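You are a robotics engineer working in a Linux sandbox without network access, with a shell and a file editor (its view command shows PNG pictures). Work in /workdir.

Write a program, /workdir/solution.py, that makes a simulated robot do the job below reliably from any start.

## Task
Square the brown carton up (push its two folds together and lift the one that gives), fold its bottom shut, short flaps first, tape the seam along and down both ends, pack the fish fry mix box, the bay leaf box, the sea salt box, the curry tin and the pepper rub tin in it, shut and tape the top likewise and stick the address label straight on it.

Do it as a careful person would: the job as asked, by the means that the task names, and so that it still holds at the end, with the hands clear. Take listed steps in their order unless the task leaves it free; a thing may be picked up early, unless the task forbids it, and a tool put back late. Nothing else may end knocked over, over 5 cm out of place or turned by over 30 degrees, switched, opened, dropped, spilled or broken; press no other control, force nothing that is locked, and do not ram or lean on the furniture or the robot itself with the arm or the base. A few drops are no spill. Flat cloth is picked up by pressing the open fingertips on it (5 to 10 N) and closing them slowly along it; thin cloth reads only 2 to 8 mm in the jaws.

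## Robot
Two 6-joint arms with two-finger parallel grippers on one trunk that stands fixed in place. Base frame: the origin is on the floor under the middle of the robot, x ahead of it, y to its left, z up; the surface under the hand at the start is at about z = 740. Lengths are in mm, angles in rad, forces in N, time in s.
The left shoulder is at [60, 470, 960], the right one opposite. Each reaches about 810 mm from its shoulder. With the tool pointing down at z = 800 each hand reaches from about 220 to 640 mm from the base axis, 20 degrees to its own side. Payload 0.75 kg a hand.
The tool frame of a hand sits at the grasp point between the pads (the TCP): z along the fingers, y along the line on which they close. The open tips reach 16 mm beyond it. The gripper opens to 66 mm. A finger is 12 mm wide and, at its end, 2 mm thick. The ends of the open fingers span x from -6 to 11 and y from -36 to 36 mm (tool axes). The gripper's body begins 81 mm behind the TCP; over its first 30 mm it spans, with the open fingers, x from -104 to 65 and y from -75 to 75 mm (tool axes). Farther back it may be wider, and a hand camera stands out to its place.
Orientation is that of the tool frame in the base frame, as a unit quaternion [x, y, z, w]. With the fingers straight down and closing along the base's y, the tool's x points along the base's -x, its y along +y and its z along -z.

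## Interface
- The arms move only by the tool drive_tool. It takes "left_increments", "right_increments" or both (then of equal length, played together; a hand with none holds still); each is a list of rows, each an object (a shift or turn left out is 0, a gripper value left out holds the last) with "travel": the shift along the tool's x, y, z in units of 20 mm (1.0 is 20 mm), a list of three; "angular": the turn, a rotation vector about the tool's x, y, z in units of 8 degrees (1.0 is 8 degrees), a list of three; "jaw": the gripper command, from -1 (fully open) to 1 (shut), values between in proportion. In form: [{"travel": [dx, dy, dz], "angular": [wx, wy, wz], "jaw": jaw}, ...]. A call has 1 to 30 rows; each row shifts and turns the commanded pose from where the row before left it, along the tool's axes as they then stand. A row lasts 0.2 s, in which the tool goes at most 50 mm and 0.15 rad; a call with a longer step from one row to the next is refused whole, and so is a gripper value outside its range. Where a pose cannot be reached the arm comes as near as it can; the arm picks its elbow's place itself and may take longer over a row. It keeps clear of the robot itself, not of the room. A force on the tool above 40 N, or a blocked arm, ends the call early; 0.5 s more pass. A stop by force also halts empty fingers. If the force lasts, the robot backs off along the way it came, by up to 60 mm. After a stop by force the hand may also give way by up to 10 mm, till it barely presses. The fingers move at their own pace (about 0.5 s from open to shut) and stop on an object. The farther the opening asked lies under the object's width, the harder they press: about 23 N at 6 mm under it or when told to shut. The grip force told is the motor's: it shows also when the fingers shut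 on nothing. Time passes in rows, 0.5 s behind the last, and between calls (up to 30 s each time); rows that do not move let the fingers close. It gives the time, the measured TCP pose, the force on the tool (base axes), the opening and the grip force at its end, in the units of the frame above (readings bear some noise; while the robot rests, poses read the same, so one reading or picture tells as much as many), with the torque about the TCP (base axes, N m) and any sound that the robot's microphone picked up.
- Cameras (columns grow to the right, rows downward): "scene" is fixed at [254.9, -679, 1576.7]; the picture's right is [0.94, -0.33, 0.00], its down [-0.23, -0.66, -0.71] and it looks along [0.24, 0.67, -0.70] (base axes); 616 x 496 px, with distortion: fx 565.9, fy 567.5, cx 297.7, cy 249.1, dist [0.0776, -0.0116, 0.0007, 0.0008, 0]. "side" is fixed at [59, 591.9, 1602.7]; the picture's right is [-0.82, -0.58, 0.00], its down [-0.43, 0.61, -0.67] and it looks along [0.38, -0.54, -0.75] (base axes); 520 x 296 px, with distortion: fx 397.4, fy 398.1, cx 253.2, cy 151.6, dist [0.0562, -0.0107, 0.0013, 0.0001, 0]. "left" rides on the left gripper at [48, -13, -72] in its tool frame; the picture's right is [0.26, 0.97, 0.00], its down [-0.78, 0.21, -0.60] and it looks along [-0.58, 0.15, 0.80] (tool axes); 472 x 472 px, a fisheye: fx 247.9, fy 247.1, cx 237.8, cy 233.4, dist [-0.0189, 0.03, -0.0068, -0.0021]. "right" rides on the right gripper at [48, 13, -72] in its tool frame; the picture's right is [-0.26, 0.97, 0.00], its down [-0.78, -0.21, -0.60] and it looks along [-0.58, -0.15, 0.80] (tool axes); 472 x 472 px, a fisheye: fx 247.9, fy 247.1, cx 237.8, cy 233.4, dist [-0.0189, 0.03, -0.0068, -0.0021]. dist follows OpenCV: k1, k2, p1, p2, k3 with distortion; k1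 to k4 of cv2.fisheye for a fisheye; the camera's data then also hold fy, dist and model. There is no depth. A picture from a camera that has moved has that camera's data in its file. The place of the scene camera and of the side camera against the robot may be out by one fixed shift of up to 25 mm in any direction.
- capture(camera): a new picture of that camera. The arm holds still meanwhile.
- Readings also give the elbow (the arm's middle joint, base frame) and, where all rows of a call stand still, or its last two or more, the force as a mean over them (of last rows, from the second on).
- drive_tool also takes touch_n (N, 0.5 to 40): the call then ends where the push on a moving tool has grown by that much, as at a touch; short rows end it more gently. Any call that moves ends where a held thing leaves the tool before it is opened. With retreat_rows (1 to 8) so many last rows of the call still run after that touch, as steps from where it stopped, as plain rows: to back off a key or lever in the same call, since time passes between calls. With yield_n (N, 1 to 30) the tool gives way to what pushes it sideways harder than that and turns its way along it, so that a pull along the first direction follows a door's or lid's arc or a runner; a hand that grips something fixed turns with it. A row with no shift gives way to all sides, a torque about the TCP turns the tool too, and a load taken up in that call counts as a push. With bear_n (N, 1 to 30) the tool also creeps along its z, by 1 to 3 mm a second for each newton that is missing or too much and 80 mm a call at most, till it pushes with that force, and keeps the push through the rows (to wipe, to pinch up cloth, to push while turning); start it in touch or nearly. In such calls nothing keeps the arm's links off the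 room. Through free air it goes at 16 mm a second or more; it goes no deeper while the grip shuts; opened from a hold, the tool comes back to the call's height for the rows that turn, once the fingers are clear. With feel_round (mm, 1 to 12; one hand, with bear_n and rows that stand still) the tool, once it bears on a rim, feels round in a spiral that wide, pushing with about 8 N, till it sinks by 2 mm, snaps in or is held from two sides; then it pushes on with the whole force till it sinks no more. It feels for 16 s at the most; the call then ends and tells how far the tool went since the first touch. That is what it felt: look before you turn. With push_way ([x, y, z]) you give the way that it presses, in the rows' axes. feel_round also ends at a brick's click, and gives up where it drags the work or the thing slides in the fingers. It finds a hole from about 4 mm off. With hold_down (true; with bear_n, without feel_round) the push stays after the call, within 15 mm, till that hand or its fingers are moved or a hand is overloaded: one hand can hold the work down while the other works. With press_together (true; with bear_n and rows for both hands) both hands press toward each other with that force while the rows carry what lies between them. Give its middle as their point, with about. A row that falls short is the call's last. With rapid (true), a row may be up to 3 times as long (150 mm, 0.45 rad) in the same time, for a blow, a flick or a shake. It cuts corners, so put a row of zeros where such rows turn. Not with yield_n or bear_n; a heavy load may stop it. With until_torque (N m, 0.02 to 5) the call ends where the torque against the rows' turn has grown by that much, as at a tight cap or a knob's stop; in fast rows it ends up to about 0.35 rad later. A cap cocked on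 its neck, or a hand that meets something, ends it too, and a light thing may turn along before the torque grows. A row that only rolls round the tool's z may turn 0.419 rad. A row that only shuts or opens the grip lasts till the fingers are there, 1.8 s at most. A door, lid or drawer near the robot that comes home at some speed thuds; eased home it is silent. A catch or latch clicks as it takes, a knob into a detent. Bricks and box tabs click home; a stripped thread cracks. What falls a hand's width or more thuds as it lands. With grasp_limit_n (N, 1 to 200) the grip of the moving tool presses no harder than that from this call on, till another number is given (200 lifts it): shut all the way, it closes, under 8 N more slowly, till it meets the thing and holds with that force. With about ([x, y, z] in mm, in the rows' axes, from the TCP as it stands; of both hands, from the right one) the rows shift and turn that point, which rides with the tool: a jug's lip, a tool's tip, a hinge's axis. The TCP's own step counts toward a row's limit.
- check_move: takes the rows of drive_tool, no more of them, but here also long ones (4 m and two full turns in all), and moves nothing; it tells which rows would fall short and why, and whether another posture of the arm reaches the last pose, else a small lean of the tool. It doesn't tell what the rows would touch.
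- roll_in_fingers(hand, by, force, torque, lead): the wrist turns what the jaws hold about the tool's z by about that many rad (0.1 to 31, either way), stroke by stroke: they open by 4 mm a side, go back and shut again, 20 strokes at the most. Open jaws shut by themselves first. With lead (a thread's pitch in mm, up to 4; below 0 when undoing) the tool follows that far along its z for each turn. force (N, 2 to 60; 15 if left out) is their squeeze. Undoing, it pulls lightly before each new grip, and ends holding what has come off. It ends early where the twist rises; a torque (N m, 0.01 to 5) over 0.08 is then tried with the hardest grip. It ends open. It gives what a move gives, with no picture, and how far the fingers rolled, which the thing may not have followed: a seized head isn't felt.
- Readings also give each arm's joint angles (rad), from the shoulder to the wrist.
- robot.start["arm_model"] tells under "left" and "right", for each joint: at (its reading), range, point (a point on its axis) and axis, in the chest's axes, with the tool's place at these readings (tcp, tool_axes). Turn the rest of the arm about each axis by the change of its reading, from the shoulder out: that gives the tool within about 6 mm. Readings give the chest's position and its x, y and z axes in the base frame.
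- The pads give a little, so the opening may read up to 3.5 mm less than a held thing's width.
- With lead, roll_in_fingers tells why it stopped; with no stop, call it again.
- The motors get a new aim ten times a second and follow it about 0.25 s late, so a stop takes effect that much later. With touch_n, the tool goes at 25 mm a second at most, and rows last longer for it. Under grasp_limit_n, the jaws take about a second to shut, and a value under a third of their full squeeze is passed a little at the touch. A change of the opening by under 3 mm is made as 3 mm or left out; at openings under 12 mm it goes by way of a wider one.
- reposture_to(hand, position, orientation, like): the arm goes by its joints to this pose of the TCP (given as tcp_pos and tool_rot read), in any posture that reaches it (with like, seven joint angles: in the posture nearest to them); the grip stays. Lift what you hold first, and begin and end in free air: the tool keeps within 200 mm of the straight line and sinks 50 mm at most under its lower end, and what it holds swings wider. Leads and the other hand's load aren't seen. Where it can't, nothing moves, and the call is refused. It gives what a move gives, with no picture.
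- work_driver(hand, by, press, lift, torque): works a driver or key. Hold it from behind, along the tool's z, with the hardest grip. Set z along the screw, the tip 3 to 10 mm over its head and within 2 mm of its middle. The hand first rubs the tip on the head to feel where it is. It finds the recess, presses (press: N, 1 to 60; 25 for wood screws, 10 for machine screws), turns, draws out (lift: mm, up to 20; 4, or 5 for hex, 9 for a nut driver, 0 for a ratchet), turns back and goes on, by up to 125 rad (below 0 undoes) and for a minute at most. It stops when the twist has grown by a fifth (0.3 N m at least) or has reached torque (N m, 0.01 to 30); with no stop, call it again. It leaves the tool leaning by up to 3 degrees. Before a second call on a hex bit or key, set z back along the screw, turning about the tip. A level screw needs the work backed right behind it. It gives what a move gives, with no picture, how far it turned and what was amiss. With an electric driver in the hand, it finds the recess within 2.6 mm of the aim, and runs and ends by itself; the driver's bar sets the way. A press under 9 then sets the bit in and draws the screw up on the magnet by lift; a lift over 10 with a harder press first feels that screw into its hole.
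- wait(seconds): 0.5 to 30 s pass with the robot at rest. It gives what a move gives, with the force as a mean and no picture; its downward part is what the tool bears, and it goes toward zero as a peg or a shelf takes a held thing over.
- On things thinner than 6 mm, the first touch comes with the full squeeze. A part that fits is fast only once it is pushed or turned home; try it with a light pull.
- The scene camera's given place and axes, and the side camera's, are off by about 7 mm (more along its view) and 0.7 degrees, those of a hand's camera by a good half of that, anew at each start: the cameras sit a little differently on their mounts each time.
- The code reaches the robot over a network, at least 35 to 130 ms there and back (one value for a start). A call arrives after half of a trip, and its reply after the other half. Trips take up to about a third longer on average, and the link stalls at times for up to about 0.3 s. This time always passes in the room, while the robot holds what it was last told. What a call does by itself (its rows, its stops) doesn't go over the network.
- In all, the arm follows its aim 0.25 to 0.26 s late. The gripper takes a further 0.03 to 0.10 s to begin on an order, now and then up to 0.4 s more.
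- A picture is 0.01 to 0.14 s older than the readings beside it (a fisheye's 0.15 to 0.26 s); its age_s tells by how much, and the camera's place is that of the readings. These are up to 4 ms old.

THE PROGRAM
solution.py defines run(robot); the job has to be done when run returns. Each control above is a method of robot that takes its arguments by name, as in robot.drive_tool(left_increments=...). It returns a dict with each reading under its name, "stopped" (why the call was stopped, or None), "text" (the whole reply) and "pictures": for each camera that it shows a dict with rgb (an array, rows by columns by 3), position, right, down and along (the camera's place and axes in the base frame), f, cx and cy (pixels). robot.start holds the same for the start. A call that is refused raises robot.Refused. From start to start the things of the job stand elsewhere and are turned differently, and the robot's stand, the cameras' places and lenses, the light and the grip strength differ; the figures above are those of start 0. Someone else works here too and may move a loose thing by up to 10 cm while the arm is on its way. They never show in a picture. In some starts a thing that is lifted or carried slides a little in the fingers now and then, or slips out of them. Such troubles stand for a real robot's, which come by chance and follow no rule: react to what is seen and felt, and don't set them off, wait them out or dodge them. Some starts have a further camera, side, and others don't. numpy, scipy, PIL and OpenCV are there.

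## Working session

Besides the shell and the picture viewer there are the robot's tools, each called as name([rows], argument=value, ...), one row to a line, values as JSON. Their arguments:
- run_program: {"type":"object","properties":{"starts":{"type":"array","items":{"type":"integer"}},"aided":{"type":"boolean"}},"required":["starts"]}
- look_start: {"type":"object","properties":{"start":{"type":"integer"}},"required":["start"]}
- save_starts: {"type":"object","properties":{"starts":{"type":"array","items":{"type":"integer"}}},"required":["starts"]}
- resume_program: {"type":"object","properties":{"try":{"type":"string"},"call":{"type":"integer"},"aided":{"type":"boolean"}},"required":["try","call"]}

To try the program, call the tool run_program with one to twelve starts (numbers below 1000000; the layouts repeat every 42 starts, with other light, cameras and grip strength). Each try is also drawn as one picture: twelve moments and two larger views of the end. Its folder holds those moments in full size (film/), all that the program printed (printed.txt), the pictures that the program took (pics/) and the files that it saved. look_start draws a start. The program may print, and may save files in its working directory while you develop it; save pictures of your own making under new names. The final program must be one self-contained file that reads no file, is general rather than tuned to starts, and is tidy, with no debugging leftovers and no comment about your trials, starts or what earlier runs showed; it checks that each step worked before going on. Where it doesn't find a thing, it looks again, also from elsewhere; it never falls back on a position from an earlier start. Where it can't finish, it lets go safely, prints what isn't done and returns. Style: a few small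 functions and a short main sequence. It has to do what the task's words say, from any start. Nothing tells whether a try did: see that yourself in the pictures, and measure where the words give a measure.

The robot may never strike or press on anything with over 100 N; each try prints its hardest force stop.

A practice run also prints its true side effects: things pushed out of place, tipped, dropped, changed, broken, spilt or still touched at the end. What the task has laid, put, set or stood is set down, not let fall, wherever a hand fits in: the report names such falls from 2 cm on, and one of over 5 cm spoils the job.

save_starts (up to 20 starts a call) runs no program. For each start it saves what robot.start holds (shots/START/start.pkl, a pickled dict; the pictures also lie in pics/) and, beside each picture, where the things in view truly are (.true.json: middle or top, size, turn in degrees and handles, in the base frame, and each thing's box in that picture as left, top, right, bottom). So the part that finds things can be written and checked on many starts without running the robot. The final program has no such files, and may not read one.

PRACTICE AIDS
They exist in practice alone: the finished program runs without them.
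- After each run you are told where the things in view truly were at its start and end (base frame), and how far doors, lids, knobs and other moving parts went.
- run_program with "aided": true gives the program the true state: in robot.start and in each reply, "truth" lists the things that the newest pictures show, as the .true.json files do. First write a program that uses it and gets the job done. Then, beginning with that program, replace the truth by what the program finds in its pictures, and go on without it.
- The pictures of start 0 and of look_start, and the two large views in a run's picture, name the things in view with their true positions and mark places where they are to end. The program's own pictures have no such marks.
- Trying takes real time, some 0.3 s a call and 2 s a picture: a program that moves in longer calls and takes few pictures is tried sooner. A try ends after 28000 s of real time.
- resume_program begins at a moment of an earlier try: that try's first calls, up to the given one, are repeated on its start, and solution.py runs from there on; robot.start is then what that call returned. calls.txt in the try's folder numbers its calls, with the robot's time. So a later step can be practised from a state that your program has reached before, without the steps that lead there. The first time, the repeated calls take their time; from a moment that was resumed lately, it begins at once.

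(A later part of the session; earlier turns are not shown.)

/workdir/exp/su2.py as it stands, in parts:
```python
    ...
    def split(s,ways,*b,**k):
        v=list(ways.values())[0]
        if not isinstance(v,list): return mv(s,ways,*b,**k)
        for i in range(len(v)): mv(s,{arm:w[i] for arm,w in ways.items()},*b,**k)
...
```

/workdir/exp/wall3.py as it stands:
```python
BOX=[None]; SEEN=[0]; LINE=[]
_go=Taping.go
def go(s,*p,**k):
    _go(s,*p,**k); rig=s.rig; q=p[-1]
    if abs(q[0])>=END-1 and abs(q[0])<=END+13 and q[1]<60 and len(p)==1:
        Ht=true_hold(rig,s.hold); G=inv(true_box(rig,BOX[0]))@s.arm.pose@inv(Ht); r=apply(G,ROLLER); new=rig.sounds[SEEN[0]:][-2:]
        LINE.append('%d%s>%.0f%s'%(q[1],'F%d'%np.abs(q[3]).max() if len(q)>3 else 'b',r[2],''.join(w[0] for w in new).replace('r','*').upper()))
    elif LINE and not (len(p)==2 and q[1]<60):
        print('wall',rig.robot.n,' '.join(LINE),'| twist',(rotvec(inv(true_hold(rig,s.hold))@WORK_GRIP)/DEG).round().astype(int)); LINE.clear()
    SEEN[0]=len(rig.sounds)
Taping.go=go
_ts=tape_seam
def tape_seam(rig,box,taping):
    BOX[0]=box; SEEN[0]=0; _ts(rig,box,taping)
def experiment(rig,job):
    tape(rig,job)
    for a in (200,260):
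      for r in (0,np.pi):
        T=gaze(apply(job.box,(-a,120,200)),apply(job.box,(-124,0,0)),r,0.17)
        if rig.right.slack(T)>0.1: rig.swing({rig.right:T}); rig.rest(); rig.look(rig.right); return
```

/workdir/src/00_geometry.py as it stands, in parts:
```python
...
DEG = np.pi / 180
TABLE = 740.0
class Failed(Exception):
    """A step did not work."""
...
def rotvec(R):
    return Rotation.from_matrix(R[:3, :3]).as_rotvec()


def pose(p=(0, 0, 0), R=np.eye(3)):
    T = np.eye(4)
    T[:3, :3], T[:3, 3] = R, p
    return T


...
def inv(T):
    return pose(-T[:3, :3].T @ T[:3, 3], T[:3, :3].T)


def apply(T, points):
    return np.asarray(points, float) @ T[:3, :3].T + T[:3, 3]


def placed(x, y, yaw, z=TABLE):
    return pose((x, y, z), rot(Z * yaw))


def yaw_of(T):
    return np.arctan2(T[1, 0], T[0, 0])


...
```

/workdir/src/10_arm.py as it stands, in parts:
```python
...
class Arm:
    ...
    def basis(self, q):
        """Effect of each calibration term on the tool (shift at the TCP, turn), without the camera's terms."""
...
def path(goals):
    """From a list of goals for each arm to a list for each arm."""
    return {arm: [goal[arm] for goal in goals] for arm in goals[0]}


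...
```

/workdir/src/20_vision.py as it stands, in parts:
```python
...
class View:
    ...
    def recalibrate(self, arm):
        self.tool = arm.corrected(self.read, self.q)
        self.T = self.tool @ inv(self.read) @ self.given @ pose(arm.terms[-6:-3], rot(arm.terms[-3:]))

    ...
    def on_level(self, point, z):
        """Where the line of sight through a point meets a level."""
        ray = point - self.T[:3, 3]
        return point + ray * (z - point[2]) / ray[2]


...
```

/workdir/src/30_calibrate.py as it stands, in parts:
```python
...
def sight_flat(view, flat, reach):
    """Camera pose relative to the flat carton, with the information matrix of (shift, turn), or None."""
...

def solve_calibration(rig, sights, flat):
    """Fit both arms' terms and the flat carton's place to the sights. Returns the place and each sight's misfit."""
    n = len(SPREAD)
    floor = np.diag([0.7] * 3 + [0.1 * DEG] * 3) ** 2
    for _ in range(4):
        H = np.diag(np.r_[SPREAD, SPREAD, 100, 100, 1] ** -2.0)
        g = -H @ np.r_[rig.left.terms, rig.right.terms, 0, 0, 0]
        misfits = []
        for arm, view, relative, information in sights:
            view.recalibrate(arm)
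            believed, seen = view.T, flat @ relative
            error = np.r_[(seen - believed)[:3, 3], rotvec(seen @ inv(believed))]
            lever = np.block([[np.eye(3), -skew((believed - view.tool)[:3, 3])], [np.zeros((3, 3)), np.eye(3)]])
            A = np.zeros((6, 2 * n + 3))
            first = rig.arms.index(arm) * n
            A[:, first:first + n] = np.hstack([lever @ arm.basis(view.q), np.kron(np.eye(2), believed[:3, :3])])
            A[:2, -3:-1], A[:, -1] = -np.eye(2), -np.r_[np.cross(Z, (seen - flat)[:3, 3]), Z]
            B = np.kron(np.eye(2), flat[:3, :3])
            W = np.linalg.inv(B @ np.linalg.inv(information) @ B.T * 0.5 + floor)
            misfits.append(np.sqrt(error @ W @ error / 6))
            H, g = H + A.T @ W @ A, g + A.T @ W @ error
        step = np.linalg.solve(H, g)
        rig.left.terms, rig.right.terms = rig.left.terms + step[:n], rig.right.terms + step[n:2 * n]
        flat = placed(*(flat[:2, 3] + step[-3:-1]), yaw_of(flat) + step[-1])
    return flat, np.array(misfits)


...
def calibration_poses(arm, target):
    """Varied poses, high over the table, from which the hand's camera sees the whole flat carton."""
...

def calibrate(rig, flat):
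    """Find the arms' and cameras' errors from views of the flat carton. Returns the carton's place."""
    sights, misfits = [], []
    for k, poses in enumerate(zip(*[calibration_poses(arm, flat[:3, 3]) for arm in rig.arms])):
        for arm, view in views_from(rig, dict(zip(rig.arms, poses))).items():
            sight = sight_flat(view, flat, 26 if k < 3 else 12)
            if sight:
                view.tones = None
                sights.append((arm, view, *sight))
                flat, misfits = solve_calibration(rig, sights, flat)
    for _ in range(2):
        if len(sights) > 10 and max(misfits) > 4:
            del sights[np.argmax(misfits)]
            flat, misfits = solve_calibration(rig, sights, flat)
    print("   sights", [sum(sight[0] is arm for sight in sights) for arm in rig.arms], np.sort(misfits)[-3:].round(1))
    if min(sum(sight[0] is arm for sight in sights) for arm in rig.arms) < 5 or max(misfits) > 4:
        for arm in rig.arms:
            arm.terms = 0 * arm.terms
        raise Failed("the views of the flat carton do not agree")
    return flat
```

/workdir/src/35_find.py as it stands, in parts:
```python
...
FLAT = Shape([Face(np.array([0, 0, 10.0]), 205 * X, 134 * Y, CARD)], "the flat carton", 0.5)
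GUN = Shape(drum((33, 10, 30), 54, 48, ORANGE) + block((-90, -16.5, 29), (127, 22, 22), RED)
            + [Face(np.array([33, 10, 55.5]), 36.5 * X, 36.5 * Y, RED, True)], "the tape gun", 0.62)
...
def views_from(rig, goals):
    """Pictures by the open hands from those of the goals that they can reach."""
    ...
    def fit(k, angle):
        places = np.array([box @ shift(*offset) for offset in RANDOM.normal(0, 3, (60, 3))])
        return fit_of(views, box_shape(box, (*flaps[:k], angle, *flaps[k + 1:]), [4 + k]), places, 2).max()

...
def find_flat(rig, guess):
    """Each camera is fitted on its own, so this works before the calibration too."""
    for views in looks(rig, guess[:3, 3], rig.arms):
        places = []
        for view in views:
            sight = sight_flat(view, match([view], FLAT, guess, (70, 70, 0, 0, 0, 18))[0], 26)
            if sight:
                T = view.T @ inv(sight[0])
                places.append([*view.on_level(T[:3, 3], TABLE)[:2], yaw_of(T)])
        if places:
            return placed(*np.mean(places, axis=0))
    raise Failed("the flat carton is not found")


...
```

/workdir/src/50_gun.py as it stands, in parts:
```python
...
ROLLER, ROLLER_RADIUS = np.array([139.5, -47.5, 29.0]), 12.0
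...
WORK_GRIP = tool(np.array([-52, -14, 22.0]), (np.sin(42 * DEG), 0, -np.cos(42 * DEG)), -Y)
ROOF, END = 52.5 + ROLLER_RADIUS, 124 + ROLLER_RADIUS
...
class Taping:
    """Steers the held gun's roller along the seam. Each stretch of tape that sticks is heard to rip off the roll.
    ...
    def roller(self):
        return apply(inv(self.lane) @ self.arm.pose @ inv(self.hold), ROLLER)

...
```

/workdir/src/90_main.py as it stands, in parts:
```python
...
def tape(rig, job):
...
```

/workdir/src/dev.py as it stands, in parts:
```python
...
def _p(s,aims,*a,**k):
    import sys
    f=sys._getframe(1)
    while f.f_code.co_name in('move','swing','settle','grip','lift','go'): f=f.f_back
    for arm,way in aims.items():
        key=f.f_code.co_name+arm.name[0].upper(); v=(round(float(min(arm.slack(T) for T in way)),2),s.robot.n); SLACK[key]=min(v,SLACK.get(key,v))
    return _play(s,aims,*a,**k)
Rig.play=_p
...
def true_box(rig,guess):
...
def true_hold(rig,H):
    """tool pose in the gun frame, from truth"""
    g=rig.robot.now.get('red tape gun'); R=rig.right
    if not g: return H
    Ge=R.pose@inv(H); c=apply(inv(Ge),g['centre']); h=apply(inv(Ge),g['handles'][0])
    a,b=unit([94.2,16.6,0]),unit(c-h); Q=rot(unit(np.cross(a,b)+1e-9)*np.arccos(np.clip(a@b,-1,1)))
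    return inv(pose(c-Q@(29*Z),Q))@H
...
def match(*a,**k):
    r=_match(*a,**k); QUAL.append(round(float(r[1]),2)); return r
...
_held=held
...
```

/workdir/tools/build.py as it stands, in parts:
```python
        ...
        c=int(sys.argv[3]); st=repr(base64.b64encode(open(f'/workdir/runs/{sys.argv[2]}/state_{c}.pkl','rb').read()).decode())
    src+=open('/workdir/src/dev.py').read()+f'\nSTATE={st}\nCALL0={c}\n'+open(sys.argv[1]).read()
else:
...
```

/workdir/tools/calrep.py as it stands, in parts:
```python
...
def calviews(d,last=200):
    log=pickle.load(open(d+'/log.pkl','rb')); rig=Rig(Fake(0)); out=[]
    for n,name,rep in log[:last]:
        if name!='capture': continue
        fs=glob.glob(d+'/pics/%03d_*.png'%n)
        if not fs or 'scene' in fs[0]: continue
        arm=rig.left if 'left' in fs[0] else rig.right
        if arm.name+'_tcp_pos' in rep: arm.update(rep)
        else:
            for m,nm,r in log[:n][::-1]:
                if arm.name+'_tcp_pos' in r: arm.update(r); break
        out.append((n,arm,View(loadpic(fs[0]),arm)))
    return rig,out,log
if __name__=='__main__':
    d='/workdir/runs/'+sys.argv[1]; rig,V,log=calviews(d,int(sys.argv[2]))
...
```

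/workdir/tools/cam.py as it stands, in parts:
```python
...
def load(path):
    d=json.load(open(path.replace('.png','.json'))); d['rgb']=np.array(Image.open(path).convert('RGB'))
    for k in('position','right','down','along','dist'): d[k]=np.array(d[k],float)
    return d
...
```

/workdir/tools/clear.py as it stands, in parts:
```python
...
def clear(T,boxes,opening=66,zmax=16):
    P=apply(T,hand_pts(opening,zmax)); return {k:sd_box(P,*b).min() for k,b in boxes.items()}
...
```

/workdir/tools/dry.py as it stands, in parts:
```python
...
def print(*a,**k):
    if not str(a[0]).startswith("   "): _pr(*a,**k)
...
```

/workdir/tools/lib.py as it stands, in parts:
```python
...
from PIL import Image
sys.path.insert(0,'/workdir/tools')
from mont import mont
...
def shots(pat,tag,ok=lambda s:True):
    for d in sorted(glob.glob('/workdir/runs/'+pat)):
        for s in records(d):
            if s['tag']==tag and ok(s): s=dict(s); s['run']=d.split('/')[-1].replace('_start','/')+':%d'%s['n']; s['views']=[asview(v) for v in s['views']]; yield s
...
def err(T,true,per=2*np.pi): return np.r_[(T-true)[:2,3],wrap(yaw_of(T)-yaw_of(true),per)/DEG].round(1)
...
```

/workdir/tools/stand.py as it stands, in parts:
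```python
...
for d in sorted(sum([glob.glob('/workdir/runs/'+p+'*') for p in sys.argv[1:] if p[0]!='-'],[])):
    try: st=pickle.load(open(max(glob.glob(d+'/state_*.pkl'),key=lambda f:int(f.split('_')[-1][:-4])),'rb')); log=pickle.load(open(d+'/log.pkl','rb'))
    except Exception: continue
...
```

```bash
cd /workdir && python3 - <<'E'
import re
s=open('tools/calrep.py').read()
s=s.replace("    for n,name,rep in log[:last]:\n        if name!='capture': continue\n        fs=glob.glob(d+'/pics/%03d_*.png'%n)\n","    P=[f for f in sorted(glob.glob(d+'/pics/*.png'),key=lambda f:int(f.split('/')[-1].split('_')[0])) if '/000_' not in f]\n    for n,name,rep in log[:last]:\n        if name!='capture': continue\n        fs=[P.pop(0)]\n")
open('tools/calrep.py','w').write(s)
E
python3 tools/calrep.py 117_start255 100
```

```text
true [ 318.12 -131.82] -77.0
3 left match [-8.7 45.2 -1.4] 0.74 from true [ -4.7  31.6  -2.4 -11.8] from match [ -4.7  31.5  -2.4 -11.9]
4 right match [20.7 10.9 -0.3] 0.68 from true [ 7.6 14.4 -0.2 10.9] from match [ 7.5 14.5 -0.2 11. ]
7 left match [-10.3   4.6  -4.3] 0.81 from true [  5.7  29.4  -3.6 -47.9] from match [  5.6  29.4  -3.6 -47.9]
8 right match [14.6 11.2 -2.4] 0.79 from true [16.7 15.3 -1.6 10.2] from match [16.7 15.3 -1.6 10.2]
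11 left match [ 4.5  2.7 -1.4] 0.73 from true [ 0.  -9.1 -1.5  6.1] from match [ 0.1 -9.1 -1.5  6.1]
12 right match [ 24.  -24.8  -1.1] 0.92 from true [ 16.9 -14.6  -3.    0.1] from match [ 16.8 -14.6  -3.    0.2]
15 left match [-0.1  5.  -2.6] 0.82 from true [-4.   1.8 -2.2  2. ] from match [-4.   1.8 -2.2  2.1]
16 right match [18.2  3.2 -2.5] 0.89 from true None from match None
20 left match [ 4.4 23.3 -2. ] 0.91 from true [ 6.1 15.3 -2.4 -5.4] from match [ 6.1 15.2 -2.4 -5.4]
21 right match [-0.   9.8  1.5] 0.8 from true None from match None
25 left match [-10.7 -18.9  -4.8] 0.71 from true [-8.3 -3.9 -2.2  5.9] from match [-8.3 -3.9 -2.3  5.9]
26 right match [26.2  5.8 -1.5] 0.6 from true [16.1  9.5 -1.6 10.2] from match [16.1  9.5 -1.6 10.2]
29 left match [-7.4 10.4 -1.6] 0.54 from true [-11.9  -4.4  -1.9   6. ] from match [-12.   -4.5  -1.9   6.2]
30 right match [ 3.9 15.6 -0.5] 0.61 from true None from match None
33 right match [-9.3 20.1  1.9] 0.82 from true [-12.5  18.5   1.9   5.7] from match [-12.6  18.6   1.9   5.6]
36 left match [  3.3 -34.3  -2. ] 0.7 from true [-10.6  -7.9  -1.6   8. ] from match [-10.7  -7.9  -1.6   8.1]
37 right match [21.5 12.7 -1.7] 0.61 from true None from match [13.9 15.5 -1.6  8.3]
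40 left match [ 2.2 -0.5 -1.8] 0.81 from true [-2.5 -3.1 -2.   4.5] from match [-2.6 -3.2 -2.   4.7]
41 right match [19.1 -5.1 -4.4] 0.61 from true [19.   2.1 -2.1 10.8] from match [19.   2.1 -2.1 10.8]
49 left match [-9.1 45.1 -1.2] 0.73 from true [ -5.1  31.8  -2.4 -12.4] from match [ -5.1  31.8  -2.4 -12.4]
50 right match [21.3 11.4 -0.4] 0.53 from true [ 8.1 14.8 -0.2 11.1] from match [ 8.  14.8 -0.2 11.2]
53 left match [-9.9  4.6 -4.1] 0.77 from true [  5.3  28.5  -3.7 -47. ] from match [  5.4  28.5  -3.7 -46.9]
54 right match [13.7 11.2 -2.3] 0.71 from true [16.5 15.6 -1.5 10. ] from match [16.5 15.5 -1.5  9.9]
57 left match [ 4.   2.5 -1.3] 0.67 from true [-0.4 -9.1 -1.6  6.2] from match [-0.4 -9.1 -1.6  6.3]
58 right match [ 24.4 -25.   -1.2] 0.77 from true [ 17.  -14.4  -3.    0.2] from match [ 17.  -14.3  -3.    0.2]
61 left match [-0.1  5.6 -2.6] 0.88 from true [-4.   1.3 -2.2  2.2] from match [-4.   1.3 -2.2  2.2]
62 right match [19.2  3.  -1.8] 0.86 from true None from match [15.8  1.3 -1.8  3.4]
66 left match [ 6.3 11.9 -1.9] 0.84 from true [ 5.3 18.4 -2.3 -7. ] from match [ 5.3 18.4 -2.3 -6.9]
67 right match [ 1.3 10.6  1. ] 0.88 from true [-4.   9.6  1.1  7.6] from match [-4.   9.6  1.1  7.6]
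71 left match [-11.4 -17.5  -4.8] 0.71 from true [-9.2 -4.3 -2.3  6. ] from match [-9.2 -4.3 -2.3  6. ]
72 right match [29.   4.1 -2.2] 0.53 from true [18.2  7.6 -2.2  9.5] from match [18.1  7.6 -2.2  9.5]
75 left match [-7.6  7.7 -1.7] 0.61 from true [-13.2  -5.   -2.    6.7] from match [-13.2  -5.   -2.    6.7]
76 right match [24.4 15.2 -2.7] 0.53 from true None from match None
79 right match [-8.5 23.6  1. ] 0.78 from true [-11.6  20.9   1.3   5.8] from match [-11.6  20.9   1.3   5.5]
82 left match [  2.4 -36.4  -2.3] 0.68 from true [-11.6  -8.9  -1.6   8.7] from match [-11.6  -8.8  -1.6   8.6]
83 right match [19.1  8.3 -0.8] 0.64 from true [16.5 13.7 -2.5  6.7] from match None
86 left match [ 1.4 -0.7 -1.7] 0.82 from true [-3.7 -3.1 -2.   4.4] from match [-3.7 -3.2 -2.   4.4]
87 right match [19.6  5.8 -4.8] 0.63 from true [21.5  0.3 -2.6 10.1] from match [21.4  0.3 -2.6 10.1]
95 left match [-8.6 43.1 -1.2] 0.73 from true [ -4.8  31.6  -2.4 -12.1] from match [ -4.8  31.6  -2.4 -12.1]
96 right match [21.4 11.1 -0.4] 0.68 from true [ 8.2 14.9 -0.2 11.3] from match [ 8.2 14.9 -0.2 11.3]
99 left match [-10.    4.7  -4. ] 0.9 from true None from match None
100 right match [14.1 11.1 -2.4] 0.72 from true [16.3 15.6 -1.5 10.4] from match [16.3 15.7 -1.6 10.4]
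```

```bash
cd /workdir && cp src/30_calibrate.py src_30_cal_111.bak && cp src/10_arm.py src_10_arm_111.bak && cp src/70_label.py src_70_label_111.bak && cp src/90_main.py src_90_main_111.bak && python3 - <<'E'
s=open('src/30_calibrate.py').read()
i=s.index('def calibrate(rig, flat):')
s=s[:i]+'''def agree(rig, views, sights, flat):
    """Calibrate on the views' sights, without the few that do not fit. Returns the flat carton's place."""
    sights = [(arm, view, *sight) for (arm, view), sight in zip(views, sights) if sight]
    for _ in range(4):
        if min(sum(sight[0] is arm for sight in sights) for arm in rig.arms) < 4:
            break
        flat, misfits = solve_calibration(rig, sights, flat)
        print("   sights", [sum(sight[0] is arm for sight in sights) for arm in rig.arms], np.sort(misfits)[-3:].round(1))
        if max(misfits) < 3:
            return flat
        del sights[np.argmax(misfits)]
    for arm in rig.arms:
        arm.terms = 0 * arm.terms
    raise Failed("the views of the flat carton do not agree")


def calibrate(rig, flat):
    """Find the arms' and cameras' errors from views of the flat carton, roughly and then finely. Returns its place."""
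    views = [pair for poses in zip(*[calibration_poses(arm, flat[:3, 3]) for arm in rig.arms])
             for pair in views_from(rig, dict(zip(rig.arms, poses))).items()]
    flat = agree(rig, views, [rough_sight(view, flat) for _, view in views], flat)
    for arm, view in views:
        view.recalibrate(arm)
    return agree(rig, views, [sight_flat(view, flat, 12) for _, view in views], flat)
'''
s=s.replace('''def solve_calibration(''','''def rough_sight(view, guess):
    return sight_flat(view, match([view], FLAT, guess, (70, 70, 0, 0, 0, 18))[0], 26)


def solve_calibration(''')
open('src/30_calibrate.py','w').write(s)
s=open('src/35_find.py').read()
s=s.replace("sight = sight_flat(view, match([view], FLAT, guess, (70, 70, 0, 0, 0, 18))[0], 26)","sight = rough_sight(view, guess)")
open('src/35_find.py','w').write(s)
E
cat > tools/caltest.py <<'E'
import sys; sys.path.insert(0,'/workdir/tools')
import calrep as C, lib as L, time, io, contextlib
from lib import *
def one(d):
    log=pickle.load(open(d+'/log.pkl','rb')); st=sorted(glob.glob(d+'/state_*.pkl'),key=lambda f:int(f.split('_')[-1][:-4]))
    old=pickle.load(open(st[0],'rb'))
    rig,V,log=C.calviews(d,46)
    V=[x for x in V if x[0]<=43]
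    first=[v for n,a,v in V[:2]]; views=[(a,v) for n,a,v in V[2:]]
    P=[]
    for v in first:
        s=rough_sight(v,placed(400,-100,-90*DEG))
        if s: T=v.T@inv(s[0]); P.append([*v.on_level(T[:3,3],TABLE)[:2],yaw_of(T)])
    if not P: return d+' no first'
    flat=placed(*np.mean(P,0)); L.views_from=lambda rig,goals,it=iter([views]): _D(next(it,[]))
    f=io.StringIO(); t=time.process_time()
    with contextlib.redirect_stdout(f):
        try: F=L.calibrate(rig,flat)
        except Failed as e: return d[-14:]+' FAILED '+f.getvalue()
    e=[]
    for arm in rig.arms:
        q=[np.array([0.6,0.4,1.6,0,1.2,0]),np.array([0.9,0.7,1.2,0.8,1.4,0.5]),np.array([0.3,0.7,1.2,-0.8,1.4,-1.5])]
        e.append(max(np.linalg.norm((arm.basis(x)@(arm.terms-old['arms'][arm.name]['terms'])[:-6])[:3]) for x in q))
    return '%s %s dflat %s dtool %s cpu %.0f'%(d.split('/')[-1],' |'.join(l.replace('sights','').strip() for l in f.getvalue().strip().split('\n')),err(F,old['job']['flat']),np.round(e,1),time.process_time()-t)
class _D:
    def __init__(s,v): s.v=v
    def items(s): return s.v
if __name__=='__main__':
    from multiprocessing import Pool
    ds=[d for p in sys.argv[1:] for d in sorted(glob.glob('/workdir/runs/'+p)) if os.path.exists(d+'/log.pkl') and os.path.exists(d+'/pics') and glob.glob(d+'/state_*.pkl')]
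    with Pool(os.cpu_count()) as p:
        for r in p.imap(one,ds): print(r)
E
nproc; time python3 tools/caltest.py '117_*'
```

```text
2
117_start255 [7, 6] [ 3.6  3.7 17.8] |[6, 6] [0.4 0.5 0.6] |[8, 9] [0.5 0.6 0.7] dflat [ 0.2  0.2 -0.1] dtool [2.2 0.6] cpu 7
117_start264 [8, 8] [0.5 0.5 0.7] |[9, 9] [0.5 0.5 0.7] dflat [ 0.  -0.2 -0. ] dtool [0.3 0.2] cpu 6
117_start296 [8, 8] [0.5 0.5 0.6] |[8, 9] [0.5 0.5 0.6] dflat [-0.1  0.  -0. ] dtool [0.1 0.2] cpu 6
117_start299 [8, 8] [0.6 0.6 0.7] |[8, 10] [0.5 0.6 0.7] dflat [-0.1  0.2 -0. ] dtool [0.3 0.5] cpu 7
117_start301 [9, 9] [0.6 0.6 0.7] |[9, 9] [0.6 0.6 0.6] dflat [0.  0.1 0. ] dtool [0.2 0.2] cpu 6
117_start312 [9, 8] [0.7 0.8 0.8] |[9, 9] [0.7 0.8 0.9] dflat [0.  0.2 0. ] dtool [0.1 0.2] cpu 6
117_start318 [6, 7] [0.8 0.8 0.9] |[7, 8] [0.8 0.8 0.9] dflat [-0.4  0.6  0. ] dtool [1.1 1.7] cpu 5
117_start322 [7, 8] [0.7 0.7 0.8] |[8, 10] [0.8 0.8 0.9] dflat [-0.6 -1.  -0.1] dtool [1.  1.5] cpu 8
117_start326 [8, 9] [0.7 0.7 0.7] |[8, 9] [0.7 0.7 0.8] dflat [ 0.1 -0.   0. ] dtool [0.1 0.2] cpu 7
117_start334 [9, 9] [21.6 32.7 53.9] |[8, 9] [ 8.1  8.5 26.4] |[7, 9] [0.7 0.8 0.9] |[9, 9] [0.8 0.8 0.9] dflat [-0.   0.2  0. ] dtool [0.3 0.2] cpu 8
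real	0m42.426s
user	1m14.454s
sys	0m2.899s
```

```bash
cd /workdir && sed -i 's/    for _ in range(4):\n        if min(sum/XX/' src/30_calibrate.py && python3 - <<'E'
s=open('src/30_calibrate.py').read()
s=s.replace("    for _ in range(4):\n        if min(sum","    for _ in range(6):\n        if min(sum")
open('src/30_calibrate.py','w').write(s)
E
for d in runs/*; do [ -f $d/log.pkl ] && [ -d $d/pics ] && grep -q "first guess" $d/out.txt 2>/dev/null && echo $d; done | sed 's/_start.*//' | sort | uniq -c | tr '\n' ' '; df -h /workdir | tail -1
```

```text
      6 runs/084       4 runs/088       4 runs/095       4 runs/098       6 runs/099       6 runs/101       8 runs/102       6 runs/103       6 runs/104      10 runs/105       2 runs/107       1 runs/108       4 runs/110      10 runs/117 /dev/vda        252G   14G   69G  17% /
```

```bash
cd /workdir && time python3 tools/caltest.py '101_*' '102_*' '103_*' '104_*' '105_*' '107_*' '108_*' '110_*' 2>&1 | cut -c1-170
```

```text
101_start112 [8, 9] [1.1 1.2 1.3] |[8, 10] [1.1 1.2 1.2] dflat [ 0.2 -0.2 -0. ] dtool [0.3 0.4] cpu 8
101_start122 [9, 9] [0.7 0.7 0.7] |[9, 9] [0.7 0.7 0.7] dflat [-0.2 -0.1  0. ] dtool [0.4 0.3] cpu 8
101_start152 [8, 9] [ 5.4  7.4 24.9] |[7, 9] [0.5 0.5 0.6] |[9, 9] [0.5 0.6 0.6] dflat [-0.1  0.2 -0. ] dtool [0.2 0.4] cpu 7
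101_start155 [8, 8] [0.7 0.7 1. ] |[9, 9] [0.7 0.8 1. ] dflat [ 0.1 -0.  -0. ] dtool [0.3 0.2] cpu 6
101_start45 [6, 5] [ 4.   4.5 12.1] |[5, 5] [0.5 0.6 0.6] |[8, 9] [0.9 1.  2.8] dflat [1.4 0.8 0.1] dtool [1.5 2.4] cpu 8
101_start96 [8, 8] [0.5 0.6 0.8] |[9, 9] [0.6 0.6 0.8] dflat [ 0.  -0.2  0. ] dtool [0.2 0.3] cpu 6
102_start105 [8, 4] [0.5 0.5 0.5] |[8, 9] [0.6 0.7 0.7] dflat [-0.1  0.1 -0. ] dtool [0.2 0.3] cpu 8
102_start112 [8, 9] [0.9 1.  1.1] |[8, 10] [0.9 1.  1.1] dflat [ 0.  -0.1  0. ] dtool [0.1 0.2] cpu 7
102_start47 [8, 7] [0.5 0.5 0.7] |[8, 10] [0.6 0.6 0.8] dflat [-0.4  0.1 -0. ] dtool [0.3 1.2] cpu 7
102_start49 [7, 9] [0.6 0.7 0.7] |[9, 9] [0.6 0.7 0.9] dflat [ 0.1 -0.   0. ] dtool [0.3 0.2] cpu 5
102_start50 [9, 8] [0.6 0.8 0.9] |[9, 9] [0.6 0.8 0.9] dflat [-0.5  1.2  0.1] dtool [1.6 1.4] cpu 5
102_start60 [9, 6] [ 1.7  1.8 10.5] |[8, 6] [0.6 0.6 0.7] |[9, 9] [0.7 0.7 0.7] dflat [-0.2 -0.3  0. ] dtool [0.7 0.4] cpu 7
102_start66 [7, 9] [0.7 0.7 0.8] |[8, 9] [0.7 0.7 0.8] dflat [ 0.1  0.1 -0. ] dtool [0.4 0.3] cpu 7
102_start77 [8, 8] [ 3.   5.3 14.6] |[7, 8] [1.  1.1 5.2] |[7, 7] [0.7 0.7 0.7] |[8, 9] [1.  1.3 5.3] |[8, 8] [0.7 0.8 0.9] dflat [ 0.  0. -0.] dtool [0.7 0.4] cpu 8
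103_start0 [8, 8] [0.5 0.5 0.6] |[9, 9] [0.4 0.5 0.6] dflat [ 0. -0.  0.] dtool [0.2 0.1] cpu 7
103_start105 [8, 5] [ 2.1  2.5 12.8] |[7, 5] [0.6 0.6 0.6] |[8, 9] [0.6 0.6 0.7] dflat [-0.1  0.3  0. ] dtool [0.8 0.3] cpu 9
103_start2 [6, 8] [0.5 0.6 0.6] |[8, 9] [0.6 0.6 0.7] dflat [ 0.1 -0.1 -0. ] dtool [0.3 0.3] cpu 7
103_start4 [9, 8] [0.8 0.8 1. ] |[9, 9] [0.7 0.8 1.1] dflat [ 0.1 -0.2  0. ] dtool [0.2 0.2] cpu 7
103_start6 [9, 8] [0.6 0.6 0.7] |[9, 9] [0.5 0.5 0.6] dflat [-0.1  0.  -0. ] dtool [0.2 0.1] cpu 8
103_start9 [9, 9] [0.7 0.7 0.8] |[9, 9] [0.7 0.7 0.8] dflat [ 0.2 -0.  -0. ] dtool [0.1 0.2] cpu 7
104_start10 [9, 9] [13.  14.9 41.3] |[8, 9] [0.5 0.5 0.5] |[9, 9] [0.5 0.5 0.6] dflat [-0.4  0.2 -0. ] dtool [0.8 1.1] cpu 6
104_start105 [8, 5] [0.5 0.6 0.7] |[8, 9] [0.6 0.7 0.8] dflat [-0.  -0.1 -0. ] dtool [0.2 0.2] cpu 7
104_start11 [8, 9] [0.6 0.7 0.8] |[9, 9] [0.6 0.6 0.8] dflat [-0.1 -0.1  0. ] dtool [0.4 0.1] cpu 7
104_start12 [9, 9] [0.5 0.6 0.7] |[9, 9] [0.5 0.6 0.7] dflat [-0.1 -0.2 -0. ] dtool [0.5 0.2] cpu 5
104_start2 [5, 8] [0.6 0.6 0.6] |[8, 9] [0.5 0.6 0.7] dflat [-0.1  0.2 -0. ] dtool [0.3 0.5] cpu 6
104_start4 [9, 8] [0.7 0.7 0.8] |[9, 9] [0.8 0.8 0.8] dflat [ 0.  -0.1  0. ] dtool [0.3 0.2] cpu 5
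105_start1 [8, 8] [0.6 0.7 0.7] |[9, 9] [0.7 0.7 0.7] dflat [ 0.1  0.  -0. ] dtool [0.2 0.1] cpu 7
105_start13 [8, 9] [0.7 0.7 0.9] |[8, 9] [0.7 0.7 0.8] dflat [-0.  0.  0.] dtool [0.3 0.1] cpu 6
105_start14 [9, 8] [0.7 0.7 0.9] |[9, 9] [0.7 0.8 0.8] dflat [-0.2 -0.1 -0. ] dtool [0.3 0.2] cpu 8
105_start15 [8, 9] [0.7 0.7 1.1] |[8, 9] [0.7 0.8 1.1] dflat [ 0.1 -0.2 -0. ] dtool [0.2 0.3] cpu 5
105_start16 [9, 7] [0.7 0.8 0.8] |[9, 9] [0.7 0.8 0.8] dflat [-0.  -0.2  0. ] dtool [0.2 0.3] cpu 8
105_start17 [9, 8] [0.6 0.6 0.7] |[9, 9] [0.6 0.7 0.7] dflat [ 0.  -0.2  0. ] dtool [0.5 0.2] cpu 5
105_start20 [9, 9] [0.7 0.7 0.7] |[9, 9] [0.6 0.7 0.7] dflat [ 0.1 -0.1  0. ] dtool [0.2 0.2] cpu 7
105_start22 [9, 9] [0.6 0.6 0.6] |[9, 9] [0.5 0.6 0.6] dflat [ 0.1 -0.1 -0. ] dtool [0.3 0.2] cpu 7
105_start23 [8, 9] [0.7 0.8 0.8] |[8, 9] [0.7 0.7 0.8] dflat [ 0.1 -0.  -0. ] dtool [0.2 0.2] cpu 7
105_start25 [8, 9] [0.5 0.6 0.7] |[9, 9] [0.5 0.6 0.7] dflat [-0.1  0.   0. ] dtool [0.3 0.1] cpu 6
107_start15 [8, 9] [0.7 0.7 1. ] |[8, 9] [0.7 0.7 0.9] dflat [-0. -0.  0.] dtool [0.2 0.1] cpu 7
107_start249 [7, 8] [ 1.9  2.7 11.5] |[6, 8] [0.5 0.5 0.7] |[7, 10] [0.8 0.9 1.3] dflat [-0.5 -1.1 -0. ] dtool [1.  1.4] cpu 7
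108_start249 [8, 9] [3.  7.2 8.6] |[7, 9] [1.8 2.6 7.6] |[6, 9] [0.7 0.8 0.8] |[7, 10] [0.7 1.  1.2] dflat [-0.3 -0.9 -0. ] dtool [0.9 1.2] cpu 6
110_start0 [8, 6] [0.4 0.5 0.5] |[9, 9] [0.4 0.5 0.6] dflat [-0.1  0.2 -0. ] dtool [0.2 0.4] cpu 7
110_start15 [8, 9] [0.7 0.8 1. ] |[8, 9] [0.7 0.7 1.1] dflat [-0.2 -0.  -0. ] dtool [0.8 0.3] cpu 7
110_start249 [7, 8] [ 1.7  2.7 11.5] |[6, 8] [0.5 0.5 0.7] |[7, 10] [0.8 0.9 1.2] dflat [-0.8 -1.3 -0. ] dtool [1.4 1.7] cpu 6
110_start77 [7, 9] [0.7 0.8 0.8] |[8, 10] [0.6 0.7 0.8] dflat [ 0.3 -0.8  0. ] dtool [0.6 2.2] cpu 8
real	2m57.554s
user	5m32.485s
sys	0m11.566s
```

```bash
cd /workdir && python3 - <<'E'
s=open('src/30_calibrate.py').read()
s=s.replace("def agree(rig, views, sights, flat):","def agree(rig, views, sights, flat, least):").replace("for arm in rig.arms) < 4:","for arm in rig.arms) < least:").replace("if max(misfits) < 3:","if max(misfits) < 2.5:")
s=s.replace("for _, view in views], flat)\n    for","for _, view in views], flat, 3)\n    for").replace("12) for _, view in views], flat)","12) for _, view in views], flat, 5)")
open('src/30_calibrate.py','w').write(s)
s=open('src/dev.py').read()
s=s.replace("    for arm,way in aims.items():\n        key=","    for arm,way in aims.items():\n        if not way: continue\n        key=")
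open('src/dev.py','w').write(s)
E
tail -22 src/30_calibrate.py; grep CHECKPOINT runs/117_start312/out.txt | sed -n '4,5p;13,14p'; grep CHECKPOINT runs/117_start299/out.txt | sed -n '13,14p'; grep CHECKPOINT runs/117_start334/out.txt | tail -3; cat exp/wall3.py | tail -8; cat tools/build.py
```

```text
    sights = [(arm, view, *sight) for (arm, view), sight in zip(views, sights) if sight]
    for _ in range(6):
        if min(sum(sight[0] is arm for sight in sights) for arm in rig.arms) < least:
            break
        flat, misfits = solve_calibration(rig, sights, flat)
        print("   sights", [sum(sight[0] is arm for sight in sights) for arm in rig.arms], np.sort(misfits)[-3:].round(1))
        if max(misfits) < 2.5:
            return flat
        del sights[np.argmax(misfits)]
    for arm in rig.arms:
        arm.terms = 0 * arm.terms
    raise Failed("the views of the flat carton do not agree")


def calibrate(rig, flat):
    """Find the arms' and cameras' errors from views of the flat carton, roughly and then finely. Returns its place."""
    views = [pair for poses in zip(*[calibration_poses(arm, flat[:3, 3]) for arm in rig.arms])
             for pair in views_from(rig, dict(zip(rig.arms, poses))).items()]
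    flat = agree(rig, views, [rough_sight(view, flat) for _, view in views], flat, 3)
    for arm, view in views:
        view.recalibrate(arm)
    return agree(rig, views, [sight_flat(view, flat, 12) for _, view in views], flat, 5)
== CHECKPOINT 3 folding the long bottom flaps call 135 t 231.0
== CHECKPOINT 4 taping the bottom call 258 t 426.2
== CHECKPOINT 12 folding the long top flaps call 484 t 770.6
== CHECKPOINT 13 taping the top call 848 t 1331.2
== CHECKPOINT 12 folding the long top flaps call 490 t 775.7
== CHECKPOINT 13 taping the top call 733 t 1140.3
== CHECKPOINT 12 folding the long top flaps call 478 t 764.0
== CHECKPOINT 13 taping the top call 606 t 960.3
== CHECKPOINT end call 653 t 1032.4
def tape_seam(rig,box,taping):
    BOX[0]=box; SEEN[0]=0; _ts(rig,box,taping)
def experiment(rig,job):
    tape(rig,job)
    for a in (200,260):
      for r in (0,np.pi):
        T=gaze(apply(job.box,(-a,120,200)),apply(job.box,(-124,0,0)),r,0.17)
        if rig.right.slack(T)>0.1: rig.swing({rig.right:T}); rig.rest(); rig.look(rig.right); return
#!/usr/bin/env python3
# build.py [exp/file.py [run_dir call]]  -> solution.py  (no args: final program)
import sys,glob,base64
src=''.join(open(f).read() for f in sorted(glob.glob('/workdir/src/[0-9]*.py')))
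if len(sys.argv)>1:
    st='None';c=0
    if len(sys.argv)>2:
        c=int(sys.argv[3]); st=repr(base64.b64encode(open(f'/workdir/runs/{sys.argv[2]}/state_{c}.pkl','rb').read()).decode())
    src+=open('/workdir/src/dev.py').read()+f'\nSTATE={st}\nCALL0={c}\n'+open(sys.argv[1]).read()
else:
    src=''.join(l for l in src.splitlines(True) if not l.lstrip().startswith('print("   '))
compile(src,'s','exec'); open('/workdir/solution.py','w').write(src)
```

```bash
cd /workdir && cat > exp/wall5.py <<'E'
BOX=[None]; SEEN=[0]; LINE=[]
_go=Taping.go
def go(s,*p,**k):
    _go(s,*p,**k); rig=s.rig; q=p[-1]
    if abs(q[0])>=END-1 and abs(q[0])<=END+13 and q[1]<60 and len(p)==1:
        Ht=true_hold(rig,s.hold); G=inv(true_box(rig,BOX[0]))@s.arm.pose@inv(Ht); r=apply(G,ROLLER); new=rig.sounds[SEEN[0]:][-2:]
        H=_held(rig,s.arm,GUN,s.hold,(7, 1.5, 7, 2, 4, 2)); looked=apply(inv(s.lane)@s.arm.pose@inv(H),ROLLER)
        LINE.append('%d%s>%.0f(b%.0f l%.0f)%s'%(q[1],'F%d'%np.abs(q[3]).max() if len(q)>3 else 'b',r[2],s.roller[2],looked[2],''.join(w[0] for w in new).replace('r','*').upper()))
    elif LINE and not (len(p)==2 and q[1]<60):
        print('wall',rig.robot.n,' '.join(LINE),'| twist',(rotvec(inv(true_hold(rig,s.hold))@WORK_GRIP)/DEG).round().astype(int)); LINE.clear()
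    SEEN[0]=len(rig.sounds)
Taping.go=go
_ts=tape_seam
def tape_seam(rig,box,taping):
    BOX[0]=box; SEEN[0]=0; _ts(rig,box,taping)
def experiment(rig,job):
    tape(rig,job)
E
python3 tools/build.py exp/wall5.py 117_start312 484
```

```text
(no output)
```

resume_program(try="117_start312", call=484, aided=true)

```text
start 312: the program ran to its end; ended at 968 s after 143 calls; force stops 0; side effects: none; picture: runs/118_start312/film.png
truly, at the start (base frame, mm): brown carton middle [445.0, -45.0, 742.0], turned -90.0 degrees; fish fry mix box middle [419.0, 379.0, 772.0], turned 3.0 degrees; brown carton inside top [400.0, -45.0, 828.0], turned -90.0 degrees; bay leaf box middle [369.0, 279.0, 767.0], turned 3.0 degrees; sea salt box middle [472.0, 184.0, 769.0], turned 3.0 degrees; curry tin middle [474.0, 279.0, 772.0], turned 0.0 degrees; pepper rub tin middle [367.0, 184.0, 772.0], turned 0.0 degrees; address label middle [689.0, -430.0, 815.0], turned -90.0 degrees; brown carton front bottom flap middle [351.0, -45.0, 742.0], turned to 0.0 degrees (shut 90.0, open 0.0); brown carton left bottom flap middle [355.0, -10.0, 749.0], turned to 0.0 degrees (shut 90.0, open 0.0); brown carton back bottom flap middle [351.0, -215.0, 752.0], turned to 0.0 degrees (shut 90.0, open 0.0); brown carton left wall middle [445.0, -10.0, 749.0], turned to 2.0 degrees (shut 90.0, open 0.0); brown carton back wall middle [445.0, -215.0, 752.0], turned to 178.0 degrees (shut 90.0, open 0.0); seasoning board middle [419.0, 284.0, 746.0], turned 0.0 degrees; brown carton right wall middle [445.0, -250.0, 745.0], turned to 2.0 degrees (shut 90.0, open 0.0); brown carton left top flap middle [535.0, -10.0, 749.0], turned to 0.0 degrees (shut 90.0, open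 0.0)
truly, at the end (base frame, mm): brown carton middle [451.0, -29.0, 792.0], turned -40.0 degrees; fish fry mix box middle [408.0, -147.0, 767.0], turned -44.0 degrees; brown carton inside top [395.0, -96.0, 748.0], turned -40.0 degrees; bay leaf box middle [372.0, -20.0, 762.0], turned -40.0 degrees; sea salt box middle [324.0, -77.0, 765.0], turned -38.0 degrees; curry tin middle [477.0, -109.0, 767.0], turned -87.0 degrees; address label middle [689.0, -430.0, 815.0], turned -90.0 degrees; brown carton front top flap middle [423.0, -62.0, 843.0], turned to 90.2 degrees (shut 90.0, open 0.0); brown carton left top flap middle [335.0, -45.0, 839.0], turned to 90.0 degrees (shut 90.0, open 0.0); brown carton back top flap middle [368.0, -130.0, 843.0], turned to 90.0 degrees (shut 90.0, open 0.0); brown carton right top flap middle [455.0, -147.0, 839.0], turned to 90.0 degrees (shut 90.0, open 0.0); brown carton left wall middle [302.0, -18.0, 792.0], turned to 89.5 degrees (shut 90.0, open 0.0); brown carton front bottom flap middle [423.0, -62.0, 742.0], turned to 90.0 degrees (shut 90.0, open 0.0); red tape gun middle [457.0, -478.0, 769.0], turned -37.0 degrees; brown carton left bottom flap middle [335.0, -45.0, 745.0], turned to 89.7 degrees (shut 90.0, open 0.0); brown carton back wall middle [340.0, -163.0, 792.0], turned to 90.5 degrees (shut 90.0, open 0.0)
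truly, parts that move: brown carton front bottom flap turns from 90 (shut) to 0 (open) degrees: 0 at the start, 0 to 90.3 on the way, 90 at the end; brown carton left bottom flap turns from 90 (shut) to 0 (open) degrees: 0 at the start, 0 to 90 on the way, 89.7 at the end; brown carton back bottom flap turns from 90 (shut) to 0 (open) degrees: 0 at the start, 0 to 90.3 on the way, 90 at the end; brown carton left wall turns from 90 (shut) to 0 (open) degrees: 2 at the start, 2 to 135 on the way, 89.5 at the end; brown carton back wall turns from 90 (shut) to 0 (open) degrees: 178 at the start, 45 to 178 on the way, 90.5 at the end; brown carton right wall turns from 90 (shut) to 0 (open) degrees: 2 at the start, 2 to 135 on the way, 89.6 at the end; brown carton left top flap turns from 90 (shut) to 0 (open) degrees: 0 at the start, -0.7 to 90 on the way, 90 at the end; brown carton right top flap turns from 90 (shut) to 0 (open) degrees: -0 at the start, -0 to 90 on the way, 90 at the end
```

```bash
cd /workdir && grep "^wall\|silent\|held\|Trouble" runs/118_start312/out.txt; python3 tools/build.py exp/wall5.py 117_start299 490
```

```text
532 held tape gun moved [ 0 -1 12] [-1 -4  0] [0.62]
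549 held tape gun moved [ 5  2 -8] [0 3 1] [0.71]
wall 559 24F3>20(b21 l18) 24F5>17(b23 l14) 24F7>15(b27 l15)* 19F8>12(b26 l12)* 29b>29(b31 l25) 42F3>45(b46 l42) 42F5>43(b46 l40) 42F7>42(b50 l38)* 42b>46(b47 l44) | twist [ 0 -3 -2]
561 held tape gun moved [  3   0 -13] [0 4 0] [0.62]
   silent True 18 -5.0
wall 617 50F3>38(b41 l37)* 32F5>14(b25 l12)* 27F5>12(b24 l10) 22F5>8(b21 l7) 17F5>7(b19 l6) 12F5>5(b18 l4) 7F5>-0(b13 l-1) 2F5>-6(b7 l-7)S* 12b>-3(b10 l-4) | twist [-3 -5  4]
```

resume_program(try="117_start299", call=490, aided=true)

```text
start 299: the program ran to its end; ended at 972 s after 146 calls; force stops 0; side effects: none; picture: runs/119_start299/film.png
truly, at the start (base frame, mm): brown carton middle [484.0, -39.0, 742.0], turned -86.0 degrees; fish fry mix box middle [521.0, 288.0, 772.0], turned 99.0 degrees; brown carton inside top [440.0, -42.0, 828.0], turned -86.0 degrees; bay leaf box middle [625.0, 249.0, 767.0], turned 99.0 degrees; sea salt box middle [709.0, 361.0, 769.0], turned 99.0 degrees; curry tin middle [614.0, 353.0, 772.0], turned 96.0 degrees; pepper rub tin middle [720.0, 257.0, 772.0], turned 96.0 degrees; address label middle [728.0, -403.0, 815.0], turned -65.0 degrees; seasoning board middle [615.0, 298.0, 746.0], turned 96.0 degrees; brown carton front bottom flap middle [391.0, -45.0, 742.0], turned to 0.0 degrees (shut 90.0, open 0.0); brown carton left bottom flap middle [392.0, -10.0, 749.0], turned to 0.0 degrees (shut 90.0, open 0.0); brown carton back bottom flap middle [402.0, -215.0, 752.0], turned to 0.0 degrees (shut 90.0, open 0.0); brown carton left wall middle [482.0, -4.0, 749.0], turned to 2.0 degrees (shut 90.0, open 0.0); brown carton right bottom flap middle [408.0, -250.0, 745.0],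 turned to -0.0 degrees (shut 90.0, open 0.0); brown carton left top flap middle [572.0, 2.0, 749.0], turned to 0.0 degrees (shut 90.0, open 0.0); brown carton back wall middle [496.0, -209.0, 752.0], turned to 178.0 degrees (shut 90.0, open 0.0)
truly, at the end (base frame, mm): brown carton middle [449.0, -41.0, 792.0], turned -42.0 degrees; fish fry mix box middle [400.0, -157.0, 767.0], turned 136.0 degrees; brown carton inside top [391.0, -106.0, 748.0], turned -42.0 degrees; bay leaf box middle [371.0, -26.0, 762.0], turned -46.0 degrees; sea salt box middle [320.0, -84.0, 765.0], turned -44.0 degrees; curry tin middle [432.0, -75.0, 763.0], turned 69.0 degrees; pepper rub tin middle [475.0, -120.0, 767.0], turned 40.0 degrees; address label middle [728.0, -403.0, 815.0], turned -65.0 degrees; brown carton left top flap middle [332.0, -53.0, 839.0], turned to 89.9 degrees (shut 90.0, open 0.0); brown carton back top flap middle [362.0, -139.0, 843.0], turned to 90.0 degrees (shut 90.0, open 0.0); brown carton front top flap middle [420.0, -73.0, 843.0], turned to 90.2 degrees (shut 90.0, open 0.0); brown carton left wall middle [300.0, -25.0, 792.0], turned to 89.8 degrees (shut 90.0, open 0.0); brown carton right top flap middle [450.0, -158.0, 839.0], turned to 89.9 degrees (shut 90.0, open 0.0); brown carton back wall middle [334.0, -171.0, 792.0], turned to 90.2 degrees (shut 90.0, open 0.0); brown carton right wall middle [482.0, -187.0, 792.0], turned to 89.8 degrees (shut 90.0, open 0.0); brown carton left bottom flap middle [332.0, -53.0, 745.0], turned to 89.7 degrees (shut 90.0, open 0.0)
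truly, parts that move: brown carton front bottom flap turns from 90 (shut) to 0 (open) degrees: 0 at the start, 0 to 90.3 on the way, 90 at the end; brown carton left bottom flap turns from 90 (shut) to 0 (open) degrees: 0 at the start, 0 to 90 on the way, 89.7 at the end; brown carton back bottom flap turns from 90 (shut) to 0 (open) degrees: 0 at the start, 0 to 90.3 on the way, 90 at the end; brown carton left wall turns from 90 (shut) to 0 (open) degrees: 2 at the start, 2 to 135 on the way, 89.8 at the end; brown carton right bottom flap turns from 90 (shut) to 0 (open) degrees: -0 at the start, -0 to 90 on the way, 89.7 at the end; brown carton left top flap turns from 90 (shut) to 0 (open) degrees: 0 at the start, -0.4 to 90 on the way, 89.9 at the end; brown carton back wall turns from 90 (shut) to 0 (open) degrees: 178 at the start, 45 to 178 on the way, 90.2 at the end; brown carton right wall turns from 90 (shut) to 0 (open) degrees: 2 at the start, 2 to 135 on the way, 89.8 at the end
```

```bash
cd /workdir && grep "^wall\|silent\|held\|Trouble" runs/119_start299/out.txt
```

```text
538 held tape gun moved [-1 -1  9] [ 0 -4 -1] [0.63]
wall 565 24F3>21(b22 l19)* 19F4>19(b21 l17) 14F4>17(b19 l16) 9F4>15(b18 l15) 4F4>12(b15 l12) -1F4>8(b10 l5)* 9b>13(b13 l11) 42F3>39(b39 l38)* 42b>44(b44 l44) | twist [ 1  3 -1]
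   silent False 18 -5.0
wall 621 50F3>43(b42 l40)* 32F5>27(b28 l25)* 27F5>25(b27 l23) 22F5>24(b26 l22) 17F5>22(b25 l20) 12F5>17(b18 l15) 7F5>12(b15 l10)* 17b>13(b15 l11) | twist [-1  5  1]
```

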